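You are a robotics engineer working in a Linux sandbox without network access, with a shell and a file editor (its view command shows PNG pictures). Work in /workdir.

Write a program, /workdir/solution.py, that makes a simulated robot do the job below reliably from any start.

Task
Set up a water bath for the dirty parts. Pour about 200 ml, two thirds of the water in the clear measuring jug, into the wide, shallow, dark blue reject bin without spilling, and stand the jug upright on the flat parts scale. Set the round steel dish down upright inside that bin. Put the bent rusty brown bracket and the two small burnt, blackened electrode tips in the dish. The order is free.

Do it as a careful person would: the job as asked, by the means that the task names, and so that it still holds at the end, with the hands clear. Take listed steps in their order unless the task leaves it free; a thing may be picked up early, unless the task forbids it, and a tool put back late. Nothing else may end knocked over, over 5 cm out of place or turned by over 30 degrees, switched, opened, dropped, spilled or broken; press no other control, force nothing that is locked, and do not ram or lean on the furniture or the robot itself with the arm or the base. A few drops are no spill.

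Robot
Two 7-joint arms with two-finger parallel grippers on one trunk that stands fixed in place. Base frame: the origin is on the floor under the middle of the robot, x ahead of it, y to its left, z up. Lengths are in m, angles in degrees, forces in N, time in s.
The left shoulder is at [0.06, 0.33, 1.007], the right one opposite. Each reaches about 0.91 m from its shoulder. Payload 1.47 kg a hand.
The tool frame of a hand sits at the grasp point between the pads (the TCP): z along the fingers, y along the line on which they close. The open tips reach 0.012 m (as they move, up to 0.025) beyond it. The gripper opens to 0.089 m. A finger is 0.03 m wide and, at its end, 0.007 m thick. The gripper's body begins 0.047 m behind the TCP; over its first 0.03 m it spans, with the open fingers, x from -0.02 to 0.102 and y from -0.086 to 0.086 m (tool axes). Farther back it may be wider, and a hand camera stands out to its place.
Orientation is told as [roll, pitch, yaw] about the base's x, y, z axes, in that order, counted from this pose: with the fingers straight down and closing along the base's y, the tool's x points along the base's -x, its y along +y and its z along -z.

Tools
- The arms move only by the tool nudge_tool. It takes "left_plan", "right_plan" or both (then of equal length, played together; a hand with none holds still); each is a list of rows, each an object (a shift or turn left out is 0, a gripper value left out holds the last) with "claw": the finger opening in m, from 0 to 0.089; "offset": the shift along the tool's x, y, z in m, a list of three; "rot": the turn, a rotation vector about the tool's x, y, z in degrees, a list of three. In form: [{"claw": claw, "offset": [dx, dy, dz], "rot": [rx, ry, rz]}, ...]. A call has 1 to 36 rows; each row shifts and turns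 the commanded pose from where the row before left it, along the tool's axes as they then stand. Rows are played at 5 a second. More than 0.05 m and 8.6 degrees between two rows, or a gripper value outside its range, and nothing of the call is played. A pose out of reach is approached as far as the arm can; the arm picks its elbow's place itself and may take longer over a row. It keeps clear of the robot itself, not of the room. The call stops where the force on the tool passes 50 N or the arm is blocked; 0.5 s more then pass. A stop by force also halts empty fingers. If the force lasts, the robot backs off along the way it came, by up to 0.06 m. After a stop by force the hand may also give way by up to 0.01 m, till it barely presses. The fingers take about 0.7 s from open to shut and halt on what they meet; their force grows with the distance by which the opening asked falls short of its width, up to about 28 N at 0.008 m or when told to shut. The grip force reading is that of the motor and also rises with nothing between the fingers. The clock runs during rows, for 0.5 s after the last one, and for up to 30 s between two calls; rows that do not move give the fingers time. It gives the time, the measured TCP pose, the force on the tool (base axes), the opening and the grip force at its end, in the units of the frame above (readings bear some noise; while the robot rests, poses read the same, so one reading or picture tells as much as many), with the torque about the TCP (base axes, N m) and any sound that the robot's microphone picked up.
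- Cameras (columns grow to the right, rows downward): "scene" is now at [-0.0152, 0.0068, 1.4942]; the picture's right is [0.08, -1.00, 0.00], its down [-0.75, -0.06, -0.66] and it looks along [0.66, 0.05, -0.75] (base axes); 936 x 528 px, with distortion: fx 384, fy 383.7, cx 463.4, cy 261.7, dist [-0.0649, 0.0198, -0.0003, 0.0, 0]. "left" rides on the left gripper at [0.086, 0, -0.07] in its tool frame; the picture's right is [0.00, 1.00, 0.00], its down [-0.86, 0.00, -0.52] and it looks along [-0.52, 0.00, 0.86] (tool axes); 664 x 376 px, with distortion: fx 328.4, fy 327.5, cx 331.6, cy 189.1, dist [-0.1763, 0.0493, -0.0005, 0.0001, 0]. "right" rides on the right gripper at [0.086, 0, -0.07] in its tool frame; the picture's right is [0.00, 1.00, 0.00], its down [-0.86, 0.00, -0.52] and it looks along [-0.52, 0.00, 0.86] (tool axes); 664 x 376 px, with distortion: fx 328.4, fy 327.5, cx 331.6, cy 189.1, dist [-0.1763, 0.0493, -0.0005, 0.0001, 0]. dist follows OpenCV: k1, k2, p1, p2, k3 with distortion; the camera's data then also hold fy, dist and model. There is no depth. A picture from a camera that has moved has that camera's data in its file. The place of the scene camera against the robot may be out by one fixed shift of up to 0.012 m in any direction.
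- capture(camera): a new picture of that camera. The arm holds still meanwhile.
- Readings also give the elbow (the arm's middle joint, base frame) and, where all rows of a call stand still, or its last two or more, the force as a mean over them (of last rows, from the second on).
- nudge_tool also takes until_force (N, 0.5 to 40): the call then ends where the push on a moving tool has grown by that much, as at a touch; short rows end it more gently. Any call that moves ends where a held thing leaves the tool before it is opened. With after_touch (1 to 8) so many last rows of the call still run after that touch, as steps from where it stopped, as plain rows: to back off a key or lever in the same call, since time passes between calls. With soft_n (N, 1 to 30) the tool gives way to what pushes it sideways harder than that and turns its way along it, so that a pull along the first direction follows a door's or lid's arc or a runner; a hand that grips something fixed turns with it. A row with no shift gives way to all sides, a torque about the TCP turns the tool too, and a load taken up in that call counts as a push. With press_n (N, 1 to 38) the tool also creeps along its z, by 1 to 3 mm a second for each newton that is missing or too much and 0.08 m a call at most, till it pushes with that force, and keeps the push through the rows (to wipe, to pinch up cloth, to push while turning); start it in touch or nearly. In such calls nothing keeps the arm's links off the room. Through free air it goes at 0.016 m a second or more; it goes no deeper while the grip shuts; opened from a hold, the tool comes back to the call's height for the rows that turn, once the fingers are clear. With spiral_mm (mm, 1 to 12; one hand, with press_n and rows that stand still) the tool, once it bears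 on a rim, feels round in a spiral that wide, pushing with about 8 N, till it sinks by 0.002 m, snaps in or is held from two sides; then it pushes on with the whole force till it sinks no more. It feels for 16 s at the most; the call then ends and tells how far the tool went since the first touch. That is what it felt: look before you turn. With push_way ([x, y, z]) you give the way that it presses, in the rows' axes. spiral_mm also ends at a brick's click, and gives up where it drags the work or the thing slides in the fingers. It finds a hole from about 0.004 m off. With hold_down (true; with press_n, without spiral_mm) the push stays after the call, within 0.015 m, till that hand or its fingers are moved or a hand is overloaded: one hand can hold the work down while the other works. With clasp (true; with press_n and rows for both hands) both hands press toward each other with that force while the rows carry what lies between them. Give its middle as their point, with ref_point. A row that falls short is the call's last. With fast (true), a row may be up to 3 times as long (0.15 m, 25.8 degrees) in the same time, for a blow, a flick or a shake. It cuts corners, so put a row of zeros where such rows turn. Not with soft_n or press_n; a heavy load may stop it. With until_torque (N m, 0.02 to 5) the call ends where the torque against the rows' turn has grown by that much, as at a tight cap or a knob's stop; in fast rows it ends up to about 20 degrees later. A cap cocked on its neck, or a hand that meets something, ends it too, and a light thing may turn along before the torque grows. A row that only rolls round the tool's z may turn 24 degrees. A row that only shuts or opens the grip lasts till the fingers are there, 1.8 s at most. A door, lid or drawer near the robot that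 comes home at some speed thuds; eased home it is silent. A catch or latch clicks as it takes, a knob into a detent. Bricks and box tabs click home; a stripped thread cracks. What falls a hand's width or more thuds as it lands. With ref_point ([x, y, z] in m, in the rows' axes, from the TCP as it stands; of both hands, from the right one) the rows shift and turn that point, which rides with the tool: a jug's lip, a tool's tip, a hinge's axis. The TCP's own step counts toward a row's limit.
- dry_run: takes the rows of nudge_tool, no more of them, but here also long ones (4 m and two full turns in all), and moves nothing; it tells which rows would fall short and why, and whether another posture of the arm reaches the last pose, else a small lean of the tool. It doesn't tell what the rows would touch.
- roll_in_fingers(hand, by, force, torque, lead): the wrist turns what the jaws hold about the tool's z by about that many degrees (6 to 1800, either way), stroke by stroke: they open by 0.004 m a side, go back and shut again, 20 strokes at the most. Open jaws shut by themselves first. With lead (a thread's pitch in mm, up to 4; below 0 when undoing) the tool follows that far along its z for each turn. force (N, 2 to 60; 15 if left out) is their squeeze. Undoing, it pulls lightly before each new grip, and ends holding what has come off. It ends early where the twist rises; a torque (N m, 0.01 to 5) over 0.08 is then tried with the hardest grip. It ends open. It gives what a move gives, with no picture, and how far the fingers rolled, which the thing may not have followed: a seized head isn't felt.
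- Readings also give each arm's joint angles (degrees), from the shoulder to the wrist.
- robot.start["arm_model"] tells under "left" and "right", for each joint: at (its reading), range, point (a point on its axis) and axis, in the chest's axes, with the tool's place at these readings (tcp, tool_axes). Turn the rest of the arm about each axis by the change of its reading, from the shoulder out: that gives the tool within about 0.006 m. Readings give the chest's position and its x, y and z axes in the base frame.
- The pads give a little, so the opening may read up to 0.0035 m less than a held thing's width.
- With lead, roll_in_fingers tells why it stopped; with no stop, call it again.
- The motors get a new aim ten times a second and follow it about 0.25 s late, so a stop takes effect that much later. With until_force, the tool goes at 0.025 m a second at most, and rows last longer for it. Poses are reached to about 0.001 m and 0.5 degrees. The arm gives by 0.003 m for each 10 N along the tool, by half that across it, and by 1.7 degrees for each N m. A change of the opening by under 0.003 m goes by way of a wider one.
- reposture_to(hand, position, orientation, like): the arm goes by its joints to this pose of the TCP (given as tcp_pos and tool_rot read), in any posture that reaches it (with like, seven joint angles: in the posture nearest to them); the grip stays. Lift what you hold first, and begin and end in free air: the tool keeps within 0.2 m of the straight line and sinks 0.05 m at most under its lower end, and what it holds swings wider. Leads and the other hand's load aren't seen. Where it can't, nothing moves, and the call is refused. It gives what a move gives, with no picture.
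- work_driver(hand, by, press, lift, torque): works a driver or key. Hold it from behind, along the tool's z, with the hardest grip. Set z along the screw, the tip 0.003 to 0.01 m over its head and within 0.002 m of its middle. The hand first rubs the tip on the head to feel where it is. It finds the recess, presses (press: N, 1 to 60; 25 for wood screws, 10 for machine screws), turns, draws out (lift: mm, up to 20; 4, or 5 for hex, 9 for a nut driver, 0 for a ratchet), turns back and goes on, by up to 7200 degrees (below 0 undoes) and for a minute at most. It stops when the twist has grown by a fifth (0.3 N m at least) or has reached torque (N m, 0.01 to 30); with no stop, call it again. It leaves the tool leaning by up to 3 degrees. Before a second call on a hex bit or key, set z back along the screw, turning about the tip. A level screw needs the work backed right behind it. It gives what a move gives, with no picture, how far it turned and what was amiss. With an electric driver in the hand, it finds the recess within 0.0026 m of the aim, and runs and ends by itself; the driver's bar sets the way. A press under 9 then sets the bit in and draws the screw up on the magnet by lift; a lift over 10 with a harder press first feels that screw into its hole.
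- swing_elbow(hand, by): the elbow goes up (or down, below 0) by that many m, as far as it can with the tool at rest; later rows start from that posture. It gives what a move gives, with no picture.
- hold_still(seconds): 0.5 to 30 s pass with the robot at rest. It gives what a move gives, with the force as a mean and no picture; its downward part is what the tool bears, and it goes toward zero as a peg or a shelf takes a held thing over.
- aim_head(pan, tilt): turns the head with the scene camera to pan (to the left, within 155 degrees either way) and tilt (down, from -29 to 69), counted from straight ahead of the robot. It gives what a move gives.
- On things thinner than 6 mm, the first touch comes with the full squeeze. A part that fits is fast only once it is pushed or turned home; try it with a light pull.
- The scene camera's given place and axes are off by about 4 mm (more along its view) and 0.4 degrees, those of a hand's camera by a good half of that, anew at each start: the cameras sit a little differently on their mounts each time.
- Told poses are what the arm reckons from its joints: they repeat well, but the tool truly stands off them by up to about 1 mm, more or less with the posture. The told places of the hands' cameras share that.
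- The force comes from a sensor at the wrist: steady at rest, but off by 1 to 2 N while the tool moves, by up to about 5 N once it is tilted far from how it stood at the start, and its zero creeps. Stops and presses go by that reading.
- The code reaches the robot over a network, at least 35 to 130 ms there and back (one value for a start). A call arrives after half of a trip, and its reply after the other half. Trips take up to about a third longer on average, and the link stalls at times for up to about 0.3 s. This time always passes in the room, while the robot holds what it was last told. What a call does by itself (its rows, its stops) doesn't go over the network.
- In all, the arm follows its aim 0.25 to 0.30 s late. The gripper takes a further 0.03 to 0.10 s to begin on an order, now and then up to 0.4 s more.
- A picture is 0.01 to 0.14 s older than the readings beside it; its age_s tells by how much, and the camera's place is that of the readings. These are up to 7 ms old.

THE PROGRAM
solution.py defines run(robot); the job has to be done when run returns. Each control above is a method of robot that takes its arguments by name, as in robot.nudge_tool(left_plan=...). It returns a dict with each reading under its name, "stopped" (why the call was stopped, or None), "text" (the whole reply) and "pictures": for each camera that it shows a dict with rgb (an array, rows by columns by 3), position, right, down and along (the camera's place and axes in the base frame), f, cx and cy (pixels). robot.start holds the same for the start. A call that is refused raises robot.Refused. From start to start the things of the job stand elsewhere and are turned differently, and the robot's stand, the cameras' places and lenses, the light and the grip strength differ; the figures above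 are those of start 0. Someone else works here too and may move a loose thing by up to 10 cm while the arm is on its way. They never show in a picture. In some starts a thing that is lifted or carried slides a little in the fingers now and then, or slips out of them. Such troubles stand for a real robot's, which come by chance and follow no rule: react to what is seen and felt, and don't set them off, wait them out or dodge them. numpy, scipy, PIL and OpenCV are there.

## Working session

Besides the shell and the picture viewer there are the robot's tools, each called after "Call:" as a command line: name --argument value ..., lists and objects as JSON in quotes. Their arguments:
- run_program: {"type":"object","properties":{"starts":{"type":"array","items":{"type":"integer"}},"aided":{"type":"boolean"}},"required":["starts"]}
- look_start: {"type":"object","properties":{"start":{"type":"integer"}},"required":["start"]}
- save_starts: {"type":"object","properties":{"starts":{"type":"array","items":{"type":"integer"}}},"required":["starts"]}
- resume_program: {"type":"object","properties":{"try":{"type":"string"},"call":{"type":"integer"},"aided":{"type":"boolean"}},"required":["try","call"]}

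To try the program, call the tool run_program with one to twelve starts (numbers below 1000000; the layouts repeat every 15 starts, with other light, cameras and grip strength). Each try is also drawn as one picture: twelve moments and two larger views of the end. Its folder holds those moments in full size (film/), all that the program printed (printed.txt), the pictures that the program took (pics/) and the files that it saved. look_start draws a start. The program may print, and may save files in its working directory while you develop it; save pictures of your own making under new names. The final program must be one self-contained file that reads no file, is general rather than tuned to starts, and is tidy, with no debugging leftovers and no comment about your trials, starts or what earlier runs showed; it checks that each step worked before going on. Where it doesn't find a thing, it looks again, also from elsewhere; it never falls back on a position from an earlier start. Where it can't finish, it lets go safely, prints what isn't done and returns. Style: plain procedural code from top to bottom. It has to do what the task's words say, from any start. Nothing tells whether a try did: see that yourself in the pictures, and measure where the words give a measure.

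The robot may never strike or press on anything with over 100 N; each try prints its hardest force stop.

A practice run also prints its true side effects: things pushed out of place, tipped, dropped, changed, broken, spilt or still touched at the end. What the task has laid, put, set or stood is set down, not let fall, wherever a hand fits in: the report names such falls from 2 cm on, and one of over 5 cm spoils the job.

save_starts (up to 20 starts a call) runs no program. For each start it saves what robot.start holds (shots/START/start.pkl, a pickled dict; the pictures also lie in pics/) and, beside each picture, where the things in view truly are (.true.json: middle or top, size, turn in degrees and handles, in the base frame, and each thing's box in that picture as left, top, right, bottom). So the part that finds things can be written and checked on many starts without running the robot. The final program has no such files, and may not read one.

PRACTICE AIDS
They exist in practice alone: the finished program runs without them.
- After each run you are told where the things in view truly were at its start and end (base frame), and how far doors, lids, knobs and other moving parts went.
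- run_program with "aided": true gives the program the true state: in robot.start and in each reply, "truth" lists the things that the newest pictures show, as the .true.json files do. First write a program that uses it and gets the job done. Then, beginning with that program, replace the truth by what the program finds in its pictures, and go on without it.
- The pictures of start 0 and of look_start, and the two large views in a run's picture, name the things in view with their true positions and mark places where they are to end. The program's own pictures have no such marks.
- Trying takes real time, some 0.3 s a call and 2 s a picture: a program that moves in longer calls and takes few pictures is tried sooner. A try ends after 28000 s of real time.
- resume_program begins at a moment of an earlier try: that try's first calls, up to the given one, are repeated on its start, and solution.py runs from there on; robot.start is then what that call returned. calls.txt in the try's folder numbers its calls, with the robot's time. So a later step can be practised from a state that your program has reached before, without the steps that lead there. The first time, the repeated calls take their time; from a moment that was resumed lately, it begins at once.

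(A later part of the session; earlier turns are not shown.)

```bash
cd /workdir/dev; ls; wc -l p*.py; cat p0_head.py
```

```text
a1.py
a2.py
base0.py
bincache.py
bineval.py
binshow.py
build.sh
c1.py
cache.py
cache2.py
carve.py
carve2.py
carve3.py
crops.py
data.py
disp.py
e1.py
e2.py
e3.py
e4.py
e5.py
ed.py
ex1.py
ex2.py
ex3.py
ex4.py
ex5.py
ex6.py
kin.py
lib.py
mont.py
offline.py
p0_head.py
p0_old.py
p0_v2.py
p0_v3.py
p1_arm.py
p1_old.py
p1_v2.py
p1_v3.py
p2_see.py
p2_stub.py
p2_v3.py
p3_find.py
p3_job.py
p3_old.py
p3_v1.py
p3_v2.py
p3_v3.py
p4_job.py
p4_v1.py
p4_v2.py
p4_v3.py
p9_debug.py
pick.py
s1.py
s2.py
scalecache.py
sw.py
t1.py
t10.py
t11.py
t11b.py
t12.py
t13.py
t14.py
t15.py
t15b.py
t16.py
t17.py
t18.py
t19.py
t2.py
t20.py
t3.py
t3b.py
t4.py
t5.py
t6.py
t7.py
t8.py
t9.py
tagpics.py
tipdata.py
tipfeat.py
tipfeat2.py
vis.py
   152 p0_head.py
   104 p0_old.py
   137 p0_v2.py
   148 p0_v3.py
   311 p1_arm.py
   273 p1_old.py
   302 p1_v2.py
   306 p1_v3.py
   320 p2_see.py
    62 p2_stub.py
   273 p2_v3.py
   328 p3_find.py
   391 p3_job.py
   391 p3_old.py
   270 p3_v1.py
   270 p3_v2.py
   293 p3_v3.py
   395 p4_job.py
   381 p4_v1.py
   390 p4_v2.py
   370 p4_v3.py
    90 p9_debug.py
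    14 pick.py
  5971 total
"""Sets up a water bath for the dirty parts.

One hand takes the jug by its rim, pours two thirds of the water into the bin and stands the jug
on the scale. Then the bracket and the two tips are laid in the dish, and the dish is set into the
bin. Things are found by fitting their shapes to the camera pictures, and are looked at again
before each grasp and before anything is set down.

Poses are 4 x 4 matrices in the base frame, lengths are in metres and angles in degrees. The place
of a thing on the bench is (x, y, yaw).
"""
from itertools import chain, product
from types import SimpleNamespace

import cv2
import numpy as np
from PIL import Image, ImageDraw, ImageFont
from scipy.ndimage import maximum_filter
from scipy.spatial.transform import Rotation

HANDS = ("left", "right")
BENCH = 0.9
CLUTTER_HEIGHT = 0.2
TRAVEL_HEIGHT = BENCH + 0.28
HOVER = 0.065
REACH = 0.95
OPEN = 0.089
TRIES = 5
REGRIP_COST = 2.5

# The bin's x is its long axis, the jug's x points to its handle, the scale's x to its display.
BIN_BASE, BIN_HEIGHT, BIN_FLOOR = (0.149, 0.089), 0.1, 0.004
JUG_FOOT, JUG_RIM, JUG_HEIGHT, JUG_LIP = 0.05, 0.06, 0.145, 0.07
DISH_FOOT, DISH_RIM, DISH_HEIGHT, DISH_FLOOR = 0.058, 0.074, 0.042, 0.014
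SCALE_HALF, SCALE_HEIGHT = (0.11, 0.085), 0.018
SCALE_PAN, SCALE_DISPLAY, SCALE_BUTTON = (-0.018, 0, 0), (0.087, 0, 0), (0.087, 0.056, 0)
PART_SIZE = {"bracket": (0.09, 0.044, 0.022), "tip": (0.018, 0.018, 0.018)}
BRACKET_HAT = 0.048
# The corners of the bracket's profile, as (x, z) from its middle.
BRACKET_PROFILE = (-0.045, -0.006), (-0.026, -0.01), (-0.021, 0.011), (0.021, 0.011), (0.026, -0.01), (0.045, -0.006)
# How far from the dish's middle a part may be to count as in it.
IN_DISH = {"bracket": 0.04, "tip": 0.06}
JUG_GRAMS, FULL_ML, LEFT_ML, SPARE_ML = 160, 300, 100, 16

# As the jug tips, its lip comes in over the bin's wall: the tilts, and at each how far out and how high the lip is.
# The jug keeps all its water up to the brim tilt, and a third of it at the pouring tilt.
BRIM_TILT, POUR_TILT = 52, 73.5
TIPPING = (0, 30, BRIM_TILT, POUR_TILT), (0.095, 0.055, 0, 0), (0.17, 0.175, 0.175, 0.145)
# The lip's places in the bin's frame; their yaw points out through the nearest wall.
POUR_SPOTS = [(x, 0.045 * side, 90 * side) for x in (-0.08, -0.04, 0, 0.04, 0.08) for side in (-1, 1)]
POUR_SPOTS += [(0.105, 0, 0), (-0.105, 0, 180)]
# Things are carried low, so that they do not fall far if they slip: the least height, and the cost of a metre more.
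CARRY = {"jug": (0.025, 15), "bracket": (0.05, 6), "tip": (0.05, 6)}
DISH_CARRY = BIN_HEIGHT + 0.04
JUG_OPENING, DISH_OPENING = 0.036, 0.03

KINDS = {"bin": "bin", "scale": "scale", "jug": "jug", "dish": "dish",
         "bracket": "bracket", "first tip": "tip", "second tip": "tip"}
PARTS = ("bracket", "first tip", "second tip")

# The height of the point looked at, the camera's distance and its slant, for a close view of each kind.
CLOSE_VIEW = {"bin": (0.06, 0.36, 10), "scale": (0.02, 0.33, 10), "jug": (0.07, 0.28, 30),
              "dish": (0.03, 0.28, 10), "bracket": (0.01, 0.28, 25), "tip": (0.01, 0.28, 35)}
# How far the fingers open to let go of each kind.
RELEASE = {"jug": 0.03, "dish": 0.016, "bracket": 0.01, "tip": 0.008}


class Trouble(Exception):
    """A step did not work out, but may if it is tried again."""


class Missing(Trouble):
    """A thing was not found, though it was looked for everywhere."""


# ---------------------------------------------------------------- poses

def shift(x=0.0, y=0.0, z=0.0):
    pose = np.eye(4)
    pose[:3, 3] = x, y, z
    return pose


def turn(axis, angle):
    pose = np.eye(4)
    pose[:3, :3] = cv2.Rodrigues(np.eye(3)["xyz".index(axis)] * np.radians(angle))[0]
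    return pose


def standing(place, height=0.0):
    """The pose of a thing that stands at this place, so high above the bench."""
    return shift(place[0], place[1], BENCH + height) @ turn("z", place[2])


def place_of(pose):
    return np.array([pose[0, 3], pose[1, 3], bearing(pose[:3, 0])])


def pointing(lean):
    """A hand that points down, leant so that the fingers point towards its camera's side (+x)."""
    return turn("y", -lean) @ turn("x", 180)


def apply(pose, points):
    return np.asarray(points) @ pose[:3, :3].T + pose[:3, 3]


def bearing(vector):
    return np.degrees(np.arctan2(vector[1], vector[0]))


def heading(angle):
    return np.array([np.cos(np.radians(angle)), np.sin(np.radians(angle))])


def wrap(angle, period=360):
    return (angle + period / 2) % period - period / 2


def apart(a, b):
    return float(np.hypot(a[0] - b[0], a[1] - b[1]))


def turn_between(a, b):
    """The rotation vector (degrees, in the axes of a) that turns pose a into pose b."""
    return Rotation.from_matrix(a[:3, :3].T @ b[:3, :3]).as_rotvec(degrees=True)


def unlike(a, b):
    """How far two poses are apart, with 10 degrees counted as 0.01 m."""
    return np.linalg.norm(a[:3, 3] - b[:3, 3]) + np.linalg.norm(turn_between(a, b)) / 1000


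def swept(start, goal, yaw):
    """Poses that lead straight from start to goal. They turn by yaw about the upright, and lean by what is left."""
    way, lean = goal[:3, 3] - start[:3, 3], np.radians(turn_between(turn("z", yaw) @ start, goal))
    count, poses = int(max(abs(yaw) / 15, np.linalg.norm(way) / 0.03)) + 1, []
    for share in np.arange(1, count + 1) / count:
        poses.append(shift(*(start[:3, 3] + share * way)))
        poses[-1][:3, :3] = (turn("z", share * yaw) @ start)[:3, :3] @ cv2.Rodrigues(share * lean)[0]
    return poses


def block(xs, ys, zs, step):
    """Points that fill the box between these bounds."""
    axes = [np.linspace(low, high, int(np.ceil((high - low) / step)) + 1) for low, high in (xs, ys, zs)]
    return np.stack(np.meshgrid(*axes), -1).reshape(-1, 3)


def ring(radius, height, count=48):
    angles = np.linspace(0, 2 * np.pi, count, endpoint=False)
    return np.column_stack([radius * np.cos(angles), radius * np.sin(angles), np.full(count, height)])
```

```bash
cd /workdir/dev; cat p1_arm.py
```

```text
# ---------------------------------------------------------------- the arms

def tool_pose(bot, hand):
    pose = shift(*bot.now[hand + "_tcp_pos"])
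    pose[:3, :3] = Rotation.from_euler("xyz", bot.now[hand + "_tool_rot"], degrees=True).as_matrix()
    return pose @ turn("y", 180)


def joints(bot, hand):
    return np.array(bot.now[hand + "_joint angles"], float)


def finger_gap(bot, hand):
    return bot.now[hand + "_finger_gap"]


def arm_of(start, hand):
    arm = SimpleNamespace(**{name: np.array(value, float) for name, value in start["arm_model"][hand].items()})
    arm.point += start["chest position"]
    arm.tcp += start["chest position"]
    arm.shoulder = arm.point[0]
    return arm


def forward(arm, angles):
    """The tool's pose, the joints' places and the joints' axes at these joint angles."""
    rotation, offset = np.eye(3), np.zeros(3)
    points, axes = np.empty((7, 3)), np.empty((7, 3))
    for k, change in enumerate(np.radians(angles - arm.at)):
        points[k], axes[k] = rotation @ arm.point[k] + offset, rotation @ arm.axis[k]
        rotation = rotation @ cv2.Rodrigues(arm.axis[k] * change)[0]
        offset = points[k] - rotation @ arm.point[k]
    pose = shift(*(rotation @ arm.tcp + offset))
    pose[:3, :3] = rotation @ arm.tool_axes.T
    return pose, points, axes


def backbone(arm, angles):
    """The corners of the arm's middle line, from the shoulder to the gripper's body."""
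    pose, points, axes = forward(arm, angles)
    upper, lower = (points[k] + axes[k] * (axes[k] @ (points[3] - points[k])) for k in (2, 4))
    return np.array([points[0], upper, points[3], lower, points[5], points[6], apply(pose, [0, 0, -0.15])])


def plain_posture(arm, pose):
    """A first guess at the joint angles for a pose: elbow up and the arm in an upright plane."""
    angles = np.array([arm.axis[0, 2] * bearing(apply(pose, [0, 0, -0.25]) - arm.shoulder), 0, 0, 90, 0, 90, 0])
    guess, _, axes = forward(arm, angles)
    rest = guess[:3, :3].T @ pose[:3, :3]
    roll = bearing([rest[0, 0] + rest[1, 1], rest[1, 0] - rest[0, 1]])
    angles[6] = np.clip(roll * np.sign(axes[6] @ guess[:3, 2]), -165, 165)
    return angles


def inverse(arm, pose, angles=None):
    """Joint angles near the given ones that reach the pose, or None."""
    angles = plain_posture(arm, pose) if angles is None else angles
    for _ in range(25):
        now, points, axes = forward(arm, angles)
        error = np.r_[pose[:3, 3] - now[:3, 3], 0.3 * cv2.Rodrigues(pose[:3, :3] @ now[:3, :3].T)[0].ravel()]
        if np.linalg.norm(error) < 0.001:
            return angles
        jacobian = np.vstack([np.cross(axes, now[:3, 3] - points).T, 0.3 * axes.T])
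        step = np.degrees(jacobian.T @ np.linalg.solve(jacobian @ jacobian.T + 3e-4 * np.eye(6), error))
        angles = np.clip(angles + step * min(1, 25 / np.abs(step).max()), arm.range[:, 0] + 3, arm.range[:, 1] - 3)
        angles[3] = max(angles[3], 28)
    return None


def strain(arm, angles):
    """Grows as the arm nears a joint's limit, full stretch, a full fold or a straight wrist."""
    margin = np.minimum(angles - arm.range[:, 0], arm.range[:, 1] - angles)
    excess = np.r_[(30 - margin) / 20, (58 - angles[3]) / 16, (angles[3] - 145) / 12, (25 - angles[5]) / 25,
                   (np.abs(angles[[2, 4]]) - (45, 100)) / 40]
    return float(np.sum(np.maximum(excess, 0) ** 2))


def stretch(arm, pose):
    """A quick measure of how far the arm has to stretch for a pose; it is 4 at its full length."""
    to_shoulder = arm.shoulder - apply(pose, [0, 0, -0.247])
    along = to_shoulder @ pose[:3, 2]
    across = np.sqrt(to_shoulder @ to_shoulder - along ** 2)
    return (max(0, np.hypot(along, across - 0.076) - 0.6) / 0.024) ** 2


def follow(bot, hand, poses, angles=None):
    """Runs through poses in thought. Gives the last joint angles and the worst strain on the way."""
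    arm, worst = bot.arms[hand], 0.0
    for pose in poses:
        angles = inverse(arm, pose, angles)
        if angles is None:
            return None, np.inf
        forearm = np.linspace(*backbone(arm, angles)[3:5], 8)
        worst = max(worst, strain(arm, angles) + max(0, 0.08 - clearance(obstacles(bot), forearm)) * 150)
    return angles, worst


def move(bot, hand, poses, speed=0.2, spin=40, gap=None, touch=None):
    """Takes the tool through the poses. Gives False if a touch or anything else stopped it."""
    now, rows = tool_pose(bot, hand), []
    for pose in poses:
        way, rotation = pose[:3, 3] - now[:3, 3], turn_between(now, pose)
        count = int(5 * max(np.linalg.norm(way) / speed, np.linalg.norm(rotation) / spin)) + 1
        for k in range(count):
            axes = now[:3, :3] @ cv2.Rodrigues(np.radians(rotation) * k / count)[0]
            rows.append({"offset": (axes.T @ way / count).tolist(), "rot": (rotation / count).tolist()})
        now = pose
    if gap is not None:
        rows[0]["claw"] = gap
    guard = {"until_force": touch} if touch else {}
    for first in range(0, len(rows), 36):
        bot.now = bot.robot.nudge_tool(**{hand + "_plan": rows[first:first + 36]}, **guard)
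        if bot.now["stopped"]:
            poses = poses[:np.argmin([unlike(pose, tool_pose(bot, hand)) for pose in poses])]
            break
    if bot.load:
        bot.load.trail += poses
    return not bot.now["stopped"]


def move_freely(bot, hand, poses, **options):
    """A move that has to arrive without meeting anything."""
    if not move(bot, hand, poses, **options):
        raise Trouble(f"the {hand} hand was {bot.now['stopped']}")
    if unlike(tool_pose(bot, hand), poses[-1]) > 0.015:
        raise Trouble(f"the {hand} hand fell short of its aim")


def set_fingers(bot, hand, gap):
    bot.now = bot.robot.nudge_tool(**{hand + "_plan": [{"claw": gap}]})


def lifted(bot, hand, pose, height):
    """The pose raised straight up at first, then also drawn in so that it stays within reach."""
    out = pose[:2, 3] - bot.arms[hand].shoulder[:2]
    distance = np.linalg.norm(out)
    pull = max(0, height - 0.07) * np.clip((distance - 0.5) * 4, 0, 0.8)
    return shift(*(-out / distance * pull), height) @ pose


def raised(bot, hand, pose, level):
    """The empty hand's pose lifted to a level, and leant outwards as far as it takes to keep it in easy reach."""
    arm, high = bot.arms[hand], lifted(bot, hand, pose, max(0, level - pose[2, 3]))
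    facing = turn("z", bearing(high[:2, 3] - arm.shoulder[:2]))
    for lean in range(0, 41, 5):
        high[:3, :3] = (facing @ turn("y", -lean) @ facing.T @ pose)[:3, :3]
        if stretch(arm, high) < stretch(arm, pose) + 0.5:
            break
    return high


def descent(bot, hand, pose):
    """The empty hand's way down to a pose: at the height of travel, over the clutter, just above it and there."""
    top = BENCH + CLUTTER_HEIGHT
    return [raised(bot, hand, pose, level) for level in (TRAVEL_HEIGHT, top, min(top, pose[2, 3] + 0.05))] + [pose]


def swing(bot, hand, pose, angles, halvings=3):
    """Takes the arm by its joints to a pose in free air. A way that dips or is refused is gone in halves."""
    middle = (joints(bot, hand) + angles) / 2
    halfway = forward(bot.arms[hand], middle)[0]
    dip = max(0, min(tool_pose(bot, hand)[2, 3], pose[2, 3]) - halfway[2, 3])
    if dip < 0.025 or not halvings:
        orientation = Rotation.from_matrix((pose @ turn("y", 180))[:3, :3]).as_euler("xyz", degrees=True)
        try:
            bot.now = bot.robot.reposture_to(hand=hand, position=pose[:3, 3].tolist(),
                                             orientation=orientation.tolist(), like=angles.tolist())
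            return
        except bot.robot.Refused:
            pass
    halfway = shift(z=dip) @ halfway
    middle = inverse(bot.arms[hand], halfway, middle)
    if middle is None or not halvings:
        raise Trouble(f"the {hand} arm finds no way")
    swing(bot, hand, halfway, middle, halvings - 1)
    swing(bot, hand, pose, angles, halvings - 1)


def travel(bot, hand, pose, gap):
    """Takes the empty hand to a pose from above, with the arm in its plain posture. Low down it feels its way."""
    high, low, *rest = descent(bot, hand, pose)
    angles = inverse(bot.arms[hand], high)
    if angles is None:
        raise Trouble(f"the {hand} arm does not reach there")
    if tool_pose(bot, hand)[2, 3] < TRAVEL_HEIGHT - 0.01:
        move(bot, hand, descent(bot, hand, tool_pose(bot, hand))[-2::-1])
    swing(bot, hand, high, angles)
    move_freely(bot, hand, [low], speed=0.15, gap=gap)
    if low[2, 3] > pose[2, 3]:
        move_freely(bot, hand, rest, touch=8)


def parking_pose(bot, hand):
    """The arm is folded away to its own side, out of the head camera's view of the bench."""
    shoulder = bot.arms[hand].shoulder
    facing = 95 * np.sign(shoulder[1])
    return standing((*(shoulder[:2] + 0.3 * heading(facing)), facing), 0.4) @ pointing(0)


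def is_parked(bot, hand):
    return unlike(tool_pose(bot, hand), parking_pose(bot, hand)) < 0.03


def park(bot, hand):
    if not is_parked(bot, hand):
        travel(bot, hand, parking_pose(bot, hand), OPEN)


def take_hand(bot, *places):
    """Picks the hand that is nearest to all these places and parks the other one."""
    near, far = sorted(HANDS, key=lambda hand: max(apart(place, bot.arms[hand].shoulder) for place in places))
    park(bot, far)
    return near


# ---------------------------------------------------------------- room for the hand

def finger_reach(gap):
    """How far the finger tips stand out beyond the TCP at this opening."""
    return np.sqrt(0.055 ** 2 - ((gap - 0.018) / 2) ** 2) - 0.0296


def finger_points(gap):
    """Points of one finger, in the tool frame."""
    tip, half = finger_reach(gap), gap / 2
    return np.vstack([block((-0.015, 0.015), (half, half + 0.007), (tip - 0.012, tip), 0.0075),
                      block((-0.015, 0.015), (half, half + 0.012), (tip - 0.04, tip - 0.019), 0.012),
                      block((-0.015, 0.015), (half, half + 0.022), (tip - 0.058, tip - 0.046), 0.015),
                      block((-0.015, 0.015), (half + 0.02, half + 0.042), (tip - 0.1, tip - 0.072), 0.015)])


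def hand_points(gap):
    """Points of both fingers, the gripper's body and its camera, in the tool frame."""
    return np.vstack([finger_points(gap), finger_points(gap) * (1, -1, 1),
                      block((-0.02, 0.02), (-0.04, 0.04), (-0.05, -0.05), 0.014),
                      block((-0.038, 0.038), (-0.05, 0.05), (-0.13, -0.08), 0.025),
                      block((0.066, 0.102), (-0.018, 0.018), (-0.085, -0.05), 0.018)])


def outline(kind):
    """Points of a thing that is carried, in its own frame."""
    if kind == "jug":
        wall = [ring(JUG_FOOT + (JUG_RIM - JUG_FOOT) * share, JUG_HEIGHT * share, 16) for share in np.linspace(0, 1, 7)]
        return np.vstack([*wall, ring(JUG_FOOT / 2, 0, 6), block((0.1, 0.1), (-0.012, 0.012), (0.035, 0.13), 0.025)])
    length, width, height = PART_SIZE[kind]
    if kind == "tip":
        return np.vstack([ring(width / 2, 0, 8), ring(width / 2, height, 8), [(0, 0, 0), (0, 0, height / 2)]])
    return np.vstack([block((-length / 2, length / 2), (-width / 2, width / 2), (0, 0), 0.011),
                      block((-BRACKET_HAT / 2, BRACKET_HAT / 2), (-width / 2, width / 2), (height, height), 0.011)])


def obstacles(bot, *but):
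    """The known things, without the named ones and without what the hand carries."""
    carried = [bot.load.name] if bot.load else []
    return [thing for name, thing in bot.things.items() if name not in (*but, *carried) and thing.on not in carried]


def clearance(things, points):
    """The least distance from a set of points (or from each set) to the things; below zero inside one."""
    least = np.ones(points.shape[:-2])
    for thing in things:
        x, y, z = np.moveaxis(apply(np.linalg.inv(standing(thing.place, thing.height)), points), -1, 0)
        if thing.kind == "bin":
            beyond = np.maximum(np.abs(x) - BIN_BASE[0], np.abs(y) - BIN_BASE[1])
            distance = np.maximum(np.abs(beyond - 0.013) - 0.013, z - BIN_HEIGHT)
        elif thing.kind == "dish":
            wall = DISH_FOOT + (DISH_RIM - DISH_FOOT) * np.minimum(z / DISH_HEIGHT, 1)
            distance = np.maximum(np.abs(np.hypot(x, y) - wall) - 0.001, z - DISH_HEIGHT)
        elif thing.kind == "jug":
            handle = np.maximum(np.abs(x - 0.075) - 0.028, np.abs(y) - 0.012)
            distance = np.maximum(np.minimum(np.hypot(x, y) - JUG_RIM, handle), z - JUG_HEIGHT)
        elif thing.kind == "scale":
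            distance = np.max([np.abs(x) - SCALE_HALF[0], np.abs(y) - SCALE_HALF[1], z - SCALE_HEIGHT], 0)
        elif thing.kind == "tip":
            distance = np.maximum(np.hypot(x, y) - PART_SIZE["tip"][0] / 2, z - PART_SIZE["tip"][2])
        else:
            length, width, height = PART_SIZE["bracket"]
            top = np.where(np.abs(x) < BRACKET_HAT / 2 + 0.003, height, 0.007)
            distance = np.max([np.abs(x) - length / 2, np.abs(y) - width / 2, z - top], 0)
        least = np.minimum(least, distance.min(-1))
    return least


def crowding(room, wanted):
    """The cost of having less room than wanted; it is 3 where no room is left."""
    return 3 * np.maximum(0, 1 - room / wanted) ** 2


def shunned(bot, pose):
    """The cost of a pose that is like one that has been tried before."""
    return 2 * sum(unlike(pose, other) < 0.03 for other in bot.tried)


def cheapest(options, finish, most=80):
    """Picks from options (cost, ...) the one that is cheapest once finish has added its dearer costs."""
    least, best = 20, None
    for cost, *option in sorted(options, key=lambda option: option[0])[:most]:
        if cost >= least - 0.05:
            break
        extra, result = finish(*option)
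        if cost + extra < least:
            least, best = cost + extra, result
    return (np.inf, None) if best is None else (least, best)


def chosen(plan, aim):
    if plan[1] is None:
        raise Trouble(f"there is no way to {aim}")
    return plan[1]
```

```bash
cd /workdir/dev; cat p2_see.py
```

```text
# ---------------------------------------------------------------- pictures

CELL = 0.01
SPACE = np.moveaxis(np.mgrid[-0.3:1.15:CELL, -1.2:1.2:CELL, BENCH + CELL / 2:BENCH + CLUTTER_HEIGHT:CELL], 0, -1)


def project(view, points):
    """The pixels of points, and how many pixels a metre makes there (NaN behind the camera)."""
    local = ((points - view.position) @ view.axes).astype(np.float32)
    depth = np.where(local[..., 2:] > 0.02, local[..., 2:], np.nan)
    flat = local[..., :2] / depth
    square = np.minimum(flat[..., :1] ** 2 + flat[..., 1:] ** 2, 4)
    bent = flat * (1 + square * (view.lens[0] + square * view.lens[1]))
    return bent * view.focal + view.centre, view.focal[0] / depth


def sample(image, pixels):
    """The image's values at rows of pixels; NaN outside it."""
    return cv2.remap(image, np.nan_to_num(pixels, nan=-9), None, cv2.INTER_LINEAR, borderValue=np.nan)


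def robot_mask(bot, view, shape):
    """The pixels that the arms, the fingers and a carried dish cover."""
    mask, ball = np.zeros(shape, np.uint8), np.vstack([ring(np.sqrt(1 - z * z), z, 12) for z in np.linspace(-1, 1, 7)])
    bodies = []
    for hand in HANDS:
        tool, corners = tool_pose(bot, hand), backbone(bot.arms[hand], joints(bot, hand))
        finger = finger_points(finger_gap(bot, hand))
        bodies += [np.vstack([a + 0.055 * ball, b + 0.055 * ball]) for a, b in zip(corners, corners[1:])]
        bodies += [apply(tool, finger), apply(tool, finger * (1, -1, 1))]
    if bot.load and bot.load.name == "dish":
        dish = np.vstack([ring(DISH_RIM + 0.005, DISH_HEIGHT), ring(DISH_FOOT + 0.005, 0)])
        bodies.append(apply(held_pose(bot), dish))
    for body in bodies:
        pixels = project(view, body)[0]
        pixels = np.clip(pixels[np.isfinite(pixels[:, 0])], -9000, 9000).astype(np.int32)
        if len(pixels):
            cv2.fillConvexPoly(mask, cv2.convexHull(pixels), 1)
    return cv2.dilate(mask, np.ones((9, 9), np.uint8)) > 0


def develop(bot, camera, picture):
    """Turns a picture into maps of its lightness and its tints, all measured against the bench's."""
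    view = SimpleNamespace(position=np.array(picture["position"]), lens=np.float32(picture["dist"]), found={},
                           axes=np.column_stack([picture["right"], picture["down"], picture["along"]]),
                           focal=np.float32([picture["f"], picture["fy"]]),
                           centre=np.float32([picture["cx"], picture["cy"]]))
    rgb = cv2.GaussianBlur(np.float32(picture["rgb"]), (0, 0), 0.7)
    logs = np.log(rgb + 8)
    light, tint = logs.mean(2), logs[..., [0, 2]] - logs[..., [1]]
    view.hidden = robot_mask(bot, view, light.shape)
    plain = (np.abs(tint).max(2) < 0.25) & (rgb.max(2) < 240) & ~view.hidden
    plain &= light >= np.percentile(light[plain], 40)
    bot.casts[camera].append(np.median(tint[plain], 0))
    tint = (tint - np.median(bot.casts[camera], 0)) * np.clip((252 - rgb.max(2, keepdims=True)) / 12, 0, 1)
    view.light, view.red, view.blue = light - np.median(light[plain]), tint[..., 0], tint[..., 1]
    bench = (np.abs(view.red) < 0.04) & (np.abs(view.blue - 0.015) < 0.04) & (view.light > -0.7) & ~view.hidden
    view.bench = np.float32(cv2.erode(cv2.medianBlur(np.uint8(bench), 5), np.ones((7, 7), np.uint8)))
    return view


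def carve(bot, view):
    """Strikes off the space over the bench that a picture shows to be free, with bare bench or the bin behind it.

    What is left counts as clutter where it stands on the bench or juts out from something that does."""
    backdrop = view.bench + cv2.erode(np.float32((view.blue - view.red > 0.2) & ~view.hidden), np.ones((7, 7)))
    free = sample(backdrop, project(view, SPACE.reshape(len(SPACE), -1, 3))[0]) > 0.5
    bot.unseen &= ~free.reshape(bot.unseen.shape)
    footed = np.logical_and.accumulate(bot.unseen, axis=2)
    bot.clutter = bot.unseen & maximum_filter(footed, (7, 7, 3))


def look(bot, camera):
    view = develop(bot, camera, bot.robot.capture(camera=camera)["pictures"][camera])
    carve(bot, view)
    bot.views = bot.views[:3] + bot.views[3:][-40:] + [view]
    return view


def clutter(bot, points):
    """The cost of the points that may lie in something other than the known things."""
    cells = np.round((points - SPACE[0, 0, 0]) / CELL).astype(int)
    inside = np.all((cells >= 0) & (cells < bot.clutter.shape), 1)
    hits = points[inside][bot.clutter[tuple(cells[inside].T)]]
    return min(4, 0.4 * np.sqrt(np.sum(clearance(bot.things.values(), hits[:, None]) > 0.025)))


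# ---------------------------------------------------------------- finding things

CUES = {
    "light": lambda view: view.light / 0.06,
    "dark": lambda view: -view.light / 0.35,
    "blue": lambda view: np.clip(view.blue - view.red - 0.16, -0.08, 0.14) / 0.07,
    "rust": lambda view: np.clip(view.red - np.abs(view.blue + 0.6 * view.red) - 0.14, -0.07, 0.12) / 0.07,
    "copper": lambda view: np.clip(view.red, 0.04, 0.25) / 0.05,
    "steel": lambda view: np.clip(-view.blue, -0.01, 0.04) / 0.025,
    "water": lambda view: np.clip(-view.red - np.abs(view.blue - 0.01) / 2, 0.005, 0.06) / 0.025,
    "display": lambda view: np.clip(-np.maximum(view.red, view.blue), 0.015, 0.06) / 0.02,
    "plastic": lambda view: -view.red / 0.012,
    "print": lambda view: view.red / 0.015,
    "bare": lambda view: 3 * view.bench - 1,
}


def path(corners, step):
    """Points along a polyline."""
    corners = np.array(corners, float)
    pieces = [np.linspace(a, b, int(np.ceil(np.linalg.norm(b - a) / step)), endpoint=False)
              for a, b in zip(corners, corners[1:])]
    return np.vstack(pieces + [corners[-1:]])


def oblong(half_x, half_y, height, step):
    return path([(x * half_x, y * half_y, height) for x, y in ((1, -1), (1, 1), (-1, 1), (-1, -1), (1, -1))], step)


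def circle(radius, height, count=36):
    return ring(radius, height, count)[np.r_[:count, 0]]


def graduation(height):
    radius = JUG_FOOT + (JUG_RIM - JUG_FOOT) * height / JUG_HEIGHT
    return np.array([(*(radius * heading(angle)), height) for angle in np.linspace(-112, -76, 9)])


def shape(step, yaws, least, *lines):
    """A thing's looks: the steps of its search, the least scores that count (from afar, close up) and its lines.

    A line is (weight, style, cue, points). The style tells what the cue does there: an "edge" changes
    across the line, a "step" falls from the inside of a loop outwards, a "fill" is high on the line,
    and a number stands for a ridge of that width."""
    return SimpleNamespace(step=step, yaws=np.array(yaws, float), least=least, lines=lines)


def jug_shape(millilitres):
    level = 0.003 + millilitres / 8300
    return shape(0.012, [0], (0.3, 0.33),
                 (2, "step", "water", circle(0.05 + level / 20, level)), (1, "step", "water", circle(0.048, 0.003)),
                 (1, "edge", "light", circle(0.05 + level / 20, level)), (1, "step", "plastic", circle(0.061, 0.142)))


SHAPES = {
    "bin": shape(0.024, range(0, 180, 12), (0.52, 0.55),
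                 (2, "step", "blue", oblong(0.176, 0.116, 0.094, 0.02)),
                 (1, "fill", "blue", oblong(0.161, 0.101, 0.085, 0.025)),
                 (1, "fill", "blue", oblong(0.153, 0.093, 0.02, 0.025)),
                 (1, "edge", "light", oblong(0.162, 0.102, BIN_HEIGHT, 0.025)),
                 (1, "edge", "light", oblong(*BIN_BASE, BIN_FLOOR, 0.025))),
    "scale": shape(0.016, range(0, 360, 12), (0.5, 0.38),
                   (2, "edge", "light", oblong(0.109, 0.084, SCALE_HEIGHT, 0.025)),
                   (1, "step", "steel", oblong(0.109, 0.084, SCALE_HEIGHT, 0.04)),
                   (1, "step", "display", oblong(0.012, 0.029, SCALE_HEIGHT, 0.015) + SCALE_DISPLAY),
                   (1, "step", "dark", circle(0.008, SCALE_HEIGHT, 8) + SCALE_BUTTON)),
    "dish": shape(0.008, [0], (0.42, 0.46),
                  (2, "edge", "light", circle(DISH_RIM, DISH_HEIGHT)), (1, "step", "steel", circle(0.075, DISH_HEIGHT)),
                  (1, "edge", "light", circle(0.0625, 0.009))),
    "bracket": shape(0.01, range(0, 180, 20), (0.15, 0.38),
                     (2, "step", "rust", oblong(0.045, 0.022, 0.002, 0.012)),
                     (1, "step", "rust", oblong(BRACKET_HAT / 2, 0.022, 0.022, 0.016)),
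                     (1, "fill", "rust", oblong(0.034, 0.011, 0.012, 0.012))),
    "tip": shape(0.004, [0], (0.22, 0.34),
                 (2, "step", "dark", circle(0.009, 0.018, 12)), (1, "edge", "light", circle(0.009, 0.018, 12)),
                 (1, "step", "dark", circle(0.008, 0.001, 12)), (1, "step", "copper", circle(0.008, 0.001, 12)),
                 (2, "fill", "bare", circle(0.032, 0.009, 16))),
}
LAID_TIP = shape(0.003, [0], (0.48, 0.48),
                 (1, "step", "dark", circle(0.009, 0.018, 16)), (2, "edge", "light", circle(0.009, 0.018, 16)))
HANDLE = shape(0, range(0, 360, 4), (0.2, 0.2),
               (2, 0.034, "plastic", path([(0.066, 0, 0.13), (0.092, 0, 0.118), (0.095, 0, 0.035)], 0.006)),
               *[(0.5, 0.012, "print", graduation(height)) for height in (0.0645, 0.093, 0.119)])


def line_response(image, style, pixels, scale, blur):
    """How well the image shows each piece of a line, from -1 to 1; NaN where it is out of sight."""
    middle, along = (pixels[:, 1:] + pixels[:, :-1]) / 2, pixels[:, 1:] - pixels[:, :-1]
    if style == "fill":
        return np.tanh(sample(image, middle))
    width = blur if isinstance(style, str) else style / 2
    along *= np.maximum(scale[:, 1:] * width, 1.5) / (np.hypot(along[..., :1], along[..., 1:]) + 1e-6)
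    outward = along[..., ::-1] * np.float32([-1, 1])
    inner, outer = sample(image, middle - outward), sample(image, middle + outward)
    if style == "step":
        return np.tanh(inner - outer)
    if style == "edge":
        across, lengthwise = (inner - outer) ** 2, (sample(image, middle + along) - sample(image, middle - along)) ** 2
        return (across - lengthwise) / (across + lengthwise + 1)
    centre = sample(image, middle)
    return np.tanh(np.maximum(0, centre - np.maximum(inner, outer)))


def match(views, looks, poses, blur):
    """How well the pictures show a thing at each of these poses, give or take blur."""
    total, seen = np.zeros((2, len(poses)))
    for view, (weight, style, cue, points) in product(views, looks.lines):
        distance = np.median(np.linalg.norm(poses[:, :3, 3] - view.position, axis=1))
        image = cv2.GaussianBlur(np.float32(CUES[cue](view)), (0, 0), max(0.5, blur * view.focal[0] / distance / 2))
        image[view.hidden] = np.nan
        for first in range(0, len(poses), 10000):
            some = slice(first, first + 10000)
            placed = points @ poses[some, :3, :3].transpose(0, 2, 1) + poses[some, None, :3, 3]
            response = line_response(image, style, *project(view, placed), blur)
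            total[some] += weight * np.nan_to_num(response).mean(1)
            seen[some] += weight * np.isfinite(response).mean(1)
    whole = len(views) * sum(line[0] for line in looks.lines)
    return total / (0.6 * seen + 0.4 * whole)


def standing_all(places, height):
    poses = np.tile(shift(z=BENCH + height), (len(places), 1, 1))
    poses[:, :2, 0], poses[:, :2, 1] = heading(places[:, 2]).T, heading(places[:, 2] + 90).T
    poses[:, :2, 3] = places[:, :2]
    return poses


def search(views, looks, spots, height=0.0, count=4):
    """Tries a thing on all spots and refines the best fits. Gives them as (score, place), best first."""
    places = np.column_stack([np.repeat(spots, len(looks.yaws), 0), np.tile(looks.yaws, len(spots))])
    scores, starts = match(views, looks, standing_all(places, height), 0.7 * looks.step), []
    for _ in range(count):
        starts.append(places[scores.argmax()])
        x, y, yaw = (places - starts[-1]).T
        scores[(np.hypot(x, y) < 3 * looks.step) & (np.abs(wrap(yaw)) < 135)] = -1
    places, step = np.array(starts), looks.step
    turns = np.linspace(-1, 1, 5) * np.diff(looks.yaws[:2]) / step if len(looks.yaws) > 1 else [0]
    nudges = np.array(list(product(np.linspace(-1, 1, 5), np.linspace(-1, 1, 5), turns)))
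    while step > 0.0012:
        trials = places[:, None] + nudges * step
        step /= 2
        scores = match(views, looks, standing_all(trials.reshape(-1, 3), height), max(step, 0.002)).reshape(count, -1)
        places = trials[range(count), scores.argmax(1)]
    return sorted(zip(scores.max(1), places), key=lambda fit: -fit[0])


def spots_around(centre, radius, step):
    row = step * np.arange(-(radius // step), radius // step + 1)
    spots = np.array(np.meshgrid(row, row)).reshape(2, -1).T
    return spots[np.hypot(*spots.T) <= radius] + centre[:2]


def spots_in_view(bot, view, step):
    """The spots within the arms' reach that a picture takes in."""
    spots = spots_around(np.zeros(2), REACH + 0.4, step)
    reach = np.min([np.hypot(*(spots - arm.shoulder[:2]).T) for arm in bot.arms.values()], 0)
    pixels = project(view, np.insert(spots, 2, BENCH, 1))[0]
    inside = np.all((pixels > 0) & (pixels < view.light.shape[::-1]), 1)
    return spots[inside & (reach < REACH) & (reach > 0.25) & (spots[:, 0] > -0.2)]


def tip_doubt(view, place, height):
    """How far a fit falls short of a small dark thing that stands by itself and has some copper in it."""
    middle, scale = project(view, apply(standing(place, height), [0, 0, 0.009]))
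    disc = np.float32(middle + scale * spots_around(np.zeros(2), 0.013, 0.001)[None])
    rays = np.float32([middle + scale * ring(radius, 0, 24)[:, :2] for radius in np.arange(0.012, 0.027, 0.002)])
    around, red = np.nan_to_num(sample(view.light, rays), nan=-1), sample(view.red, disc)
    ground = max(np.percentile(around, 70), -0.6)
    alone = np.any((around > ground - 0.25) & (sample(view.red, rays) < 0.08), 0).mean()
    dark = np.mean(sample(view.light, disc) < ground - 0.4)
    copper = np.nan_to_num(np.minimum(red, 2.2 * red + sample(view.blue, disc))).max()
    return 1 - alone + (dark < 0.22) + np.interp(copper, (0.07, 0.14), (0.42, 0))


def rust_patches(views, pose):
    """Cuts out of each picture how rusty it is around a pose, as (view, the patch's corner, the patch)."""
    patches = []
    for view in views:
        middle, scale = project(view, pose[:3, 3])
        rust = cv2.morphologyEx(np.float32(np.clip(CUES["rust"](view), -1, 1)), cv2.MORPH_CLOSE, np.ones((5, 5)))
        row = np.arange(-int(0.08 * scale[0]), int(0.08 * scale[0]))
        pixels = np.float32(np.dstack(np.meshgrid(row, row)) + middle)
        patches.append((view, pixels[0, 0], np.nan_to_num(sample(rust * ~view.hidden, pixels))))
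    return patches


def overlap(patches, pose):
    """How well the bracket, with its middle at this pose, covers the rust and nothing else; 1 at best."""
    corners, shares = apply(pose, [(x, y, z) for x, z in BRACKET_PROFILE for y in (-0.022, 0.022)]), []
    for view, corner, rust in patches:
        pixels, mask = np.int32(16 * (project(view, corners)[0] - corner)), np.zeros(rust.shape, np.uint8)
        for k in range(0, len(corners) - 2, 2):
            cv2.fillConvexPoly(mask, pixels[[k, k + 1, k + 3, k + 2]], 1, shift=4)
        shares.append(rust[mask > 0].sum() / (rust[rust > 0].sum() + 1))
    return np.mean(shares)


def fit_bracket(views, near):
    """Fits the bracket to the pictures near a pose, whichever way it lies. Gives the overlap and its middle's pose."""
    def climb(pose, moves):
        while True:
            trials = [pose] + [pose @ step for step in moves]
            scores = [overlap(patches, trial) for trial in trials]
            if np.argmax(scores) == 0:
                return scores[0], pose
            pose = trials[np.argmax(scores)]

    patches = rust_patches(views, near)
    fits = [(0, near @ turn("z", yaw) @ turn("x", roll)) for yaw in range(0, 180, 45) for roll in range(0, 360, 90)]
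    for size, count in zip((1, 0.5, 0.25, 0.12, 0.06), (16, 8, 4, 2, 2)):
        moves = [shift(*(0.012 * size * sign * axis)) for axis in np.eye(3) for sign in (-1, 1)]
        moves += [turn(axis, 20 * size * sign) for axis in "xyz" for sign in (-1, 1)]
        fits = sorted((climb(pose, moves) for _, pose in fits[:count]), key=lambda fit: -fit[0])
    return fits[0]


def read_display(view, scale):
    """The three digits that the scale shows, as a number; None if they cannot be made out."""
    def sharpened(image, blur):
        return cv2.GaussianBlur(image, (0, 0), blur) - cv2.GaussianBlur(image, (0, 0), 4)

    x, y = np.mgrid[0.073:0.101:0.0005, -0.032:0.032:0.0005]
    pixels = project(view, apply(standing(scale.place), np.dstack([x, y, np.full_like(x, SCALE_HEIGHT)])))[0]
    display, fits = sharpened(np.nan_to_num(sample(np.float32(view.light), pixels)), 0.5), []
    for digit in "0123456789":
        glyph = Image.new("L", (66, 74), 255)
        ImageDraw.Draw(glyph).text((33, 37), digit, 0, ImageFont.load_default(39), anchor="mm")
        fits.append(cv2.matchTemplate(display, sharpened(np.float32(glyph), 2)[21:54, 22:44], cv2.TM_CCOEFF_NORMED))
    cells = np.array([np.array(fits)[:, :, left:left + 30].reshape(10, -1) for left in (0, 23, 46)])
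    best = cells[:, :, cells.max(1).sum(0).argmax()]
    return int(best.argmax(1) @ (100, 10, 1)) if best[:2].max(1).min() > 0.62 else None
```

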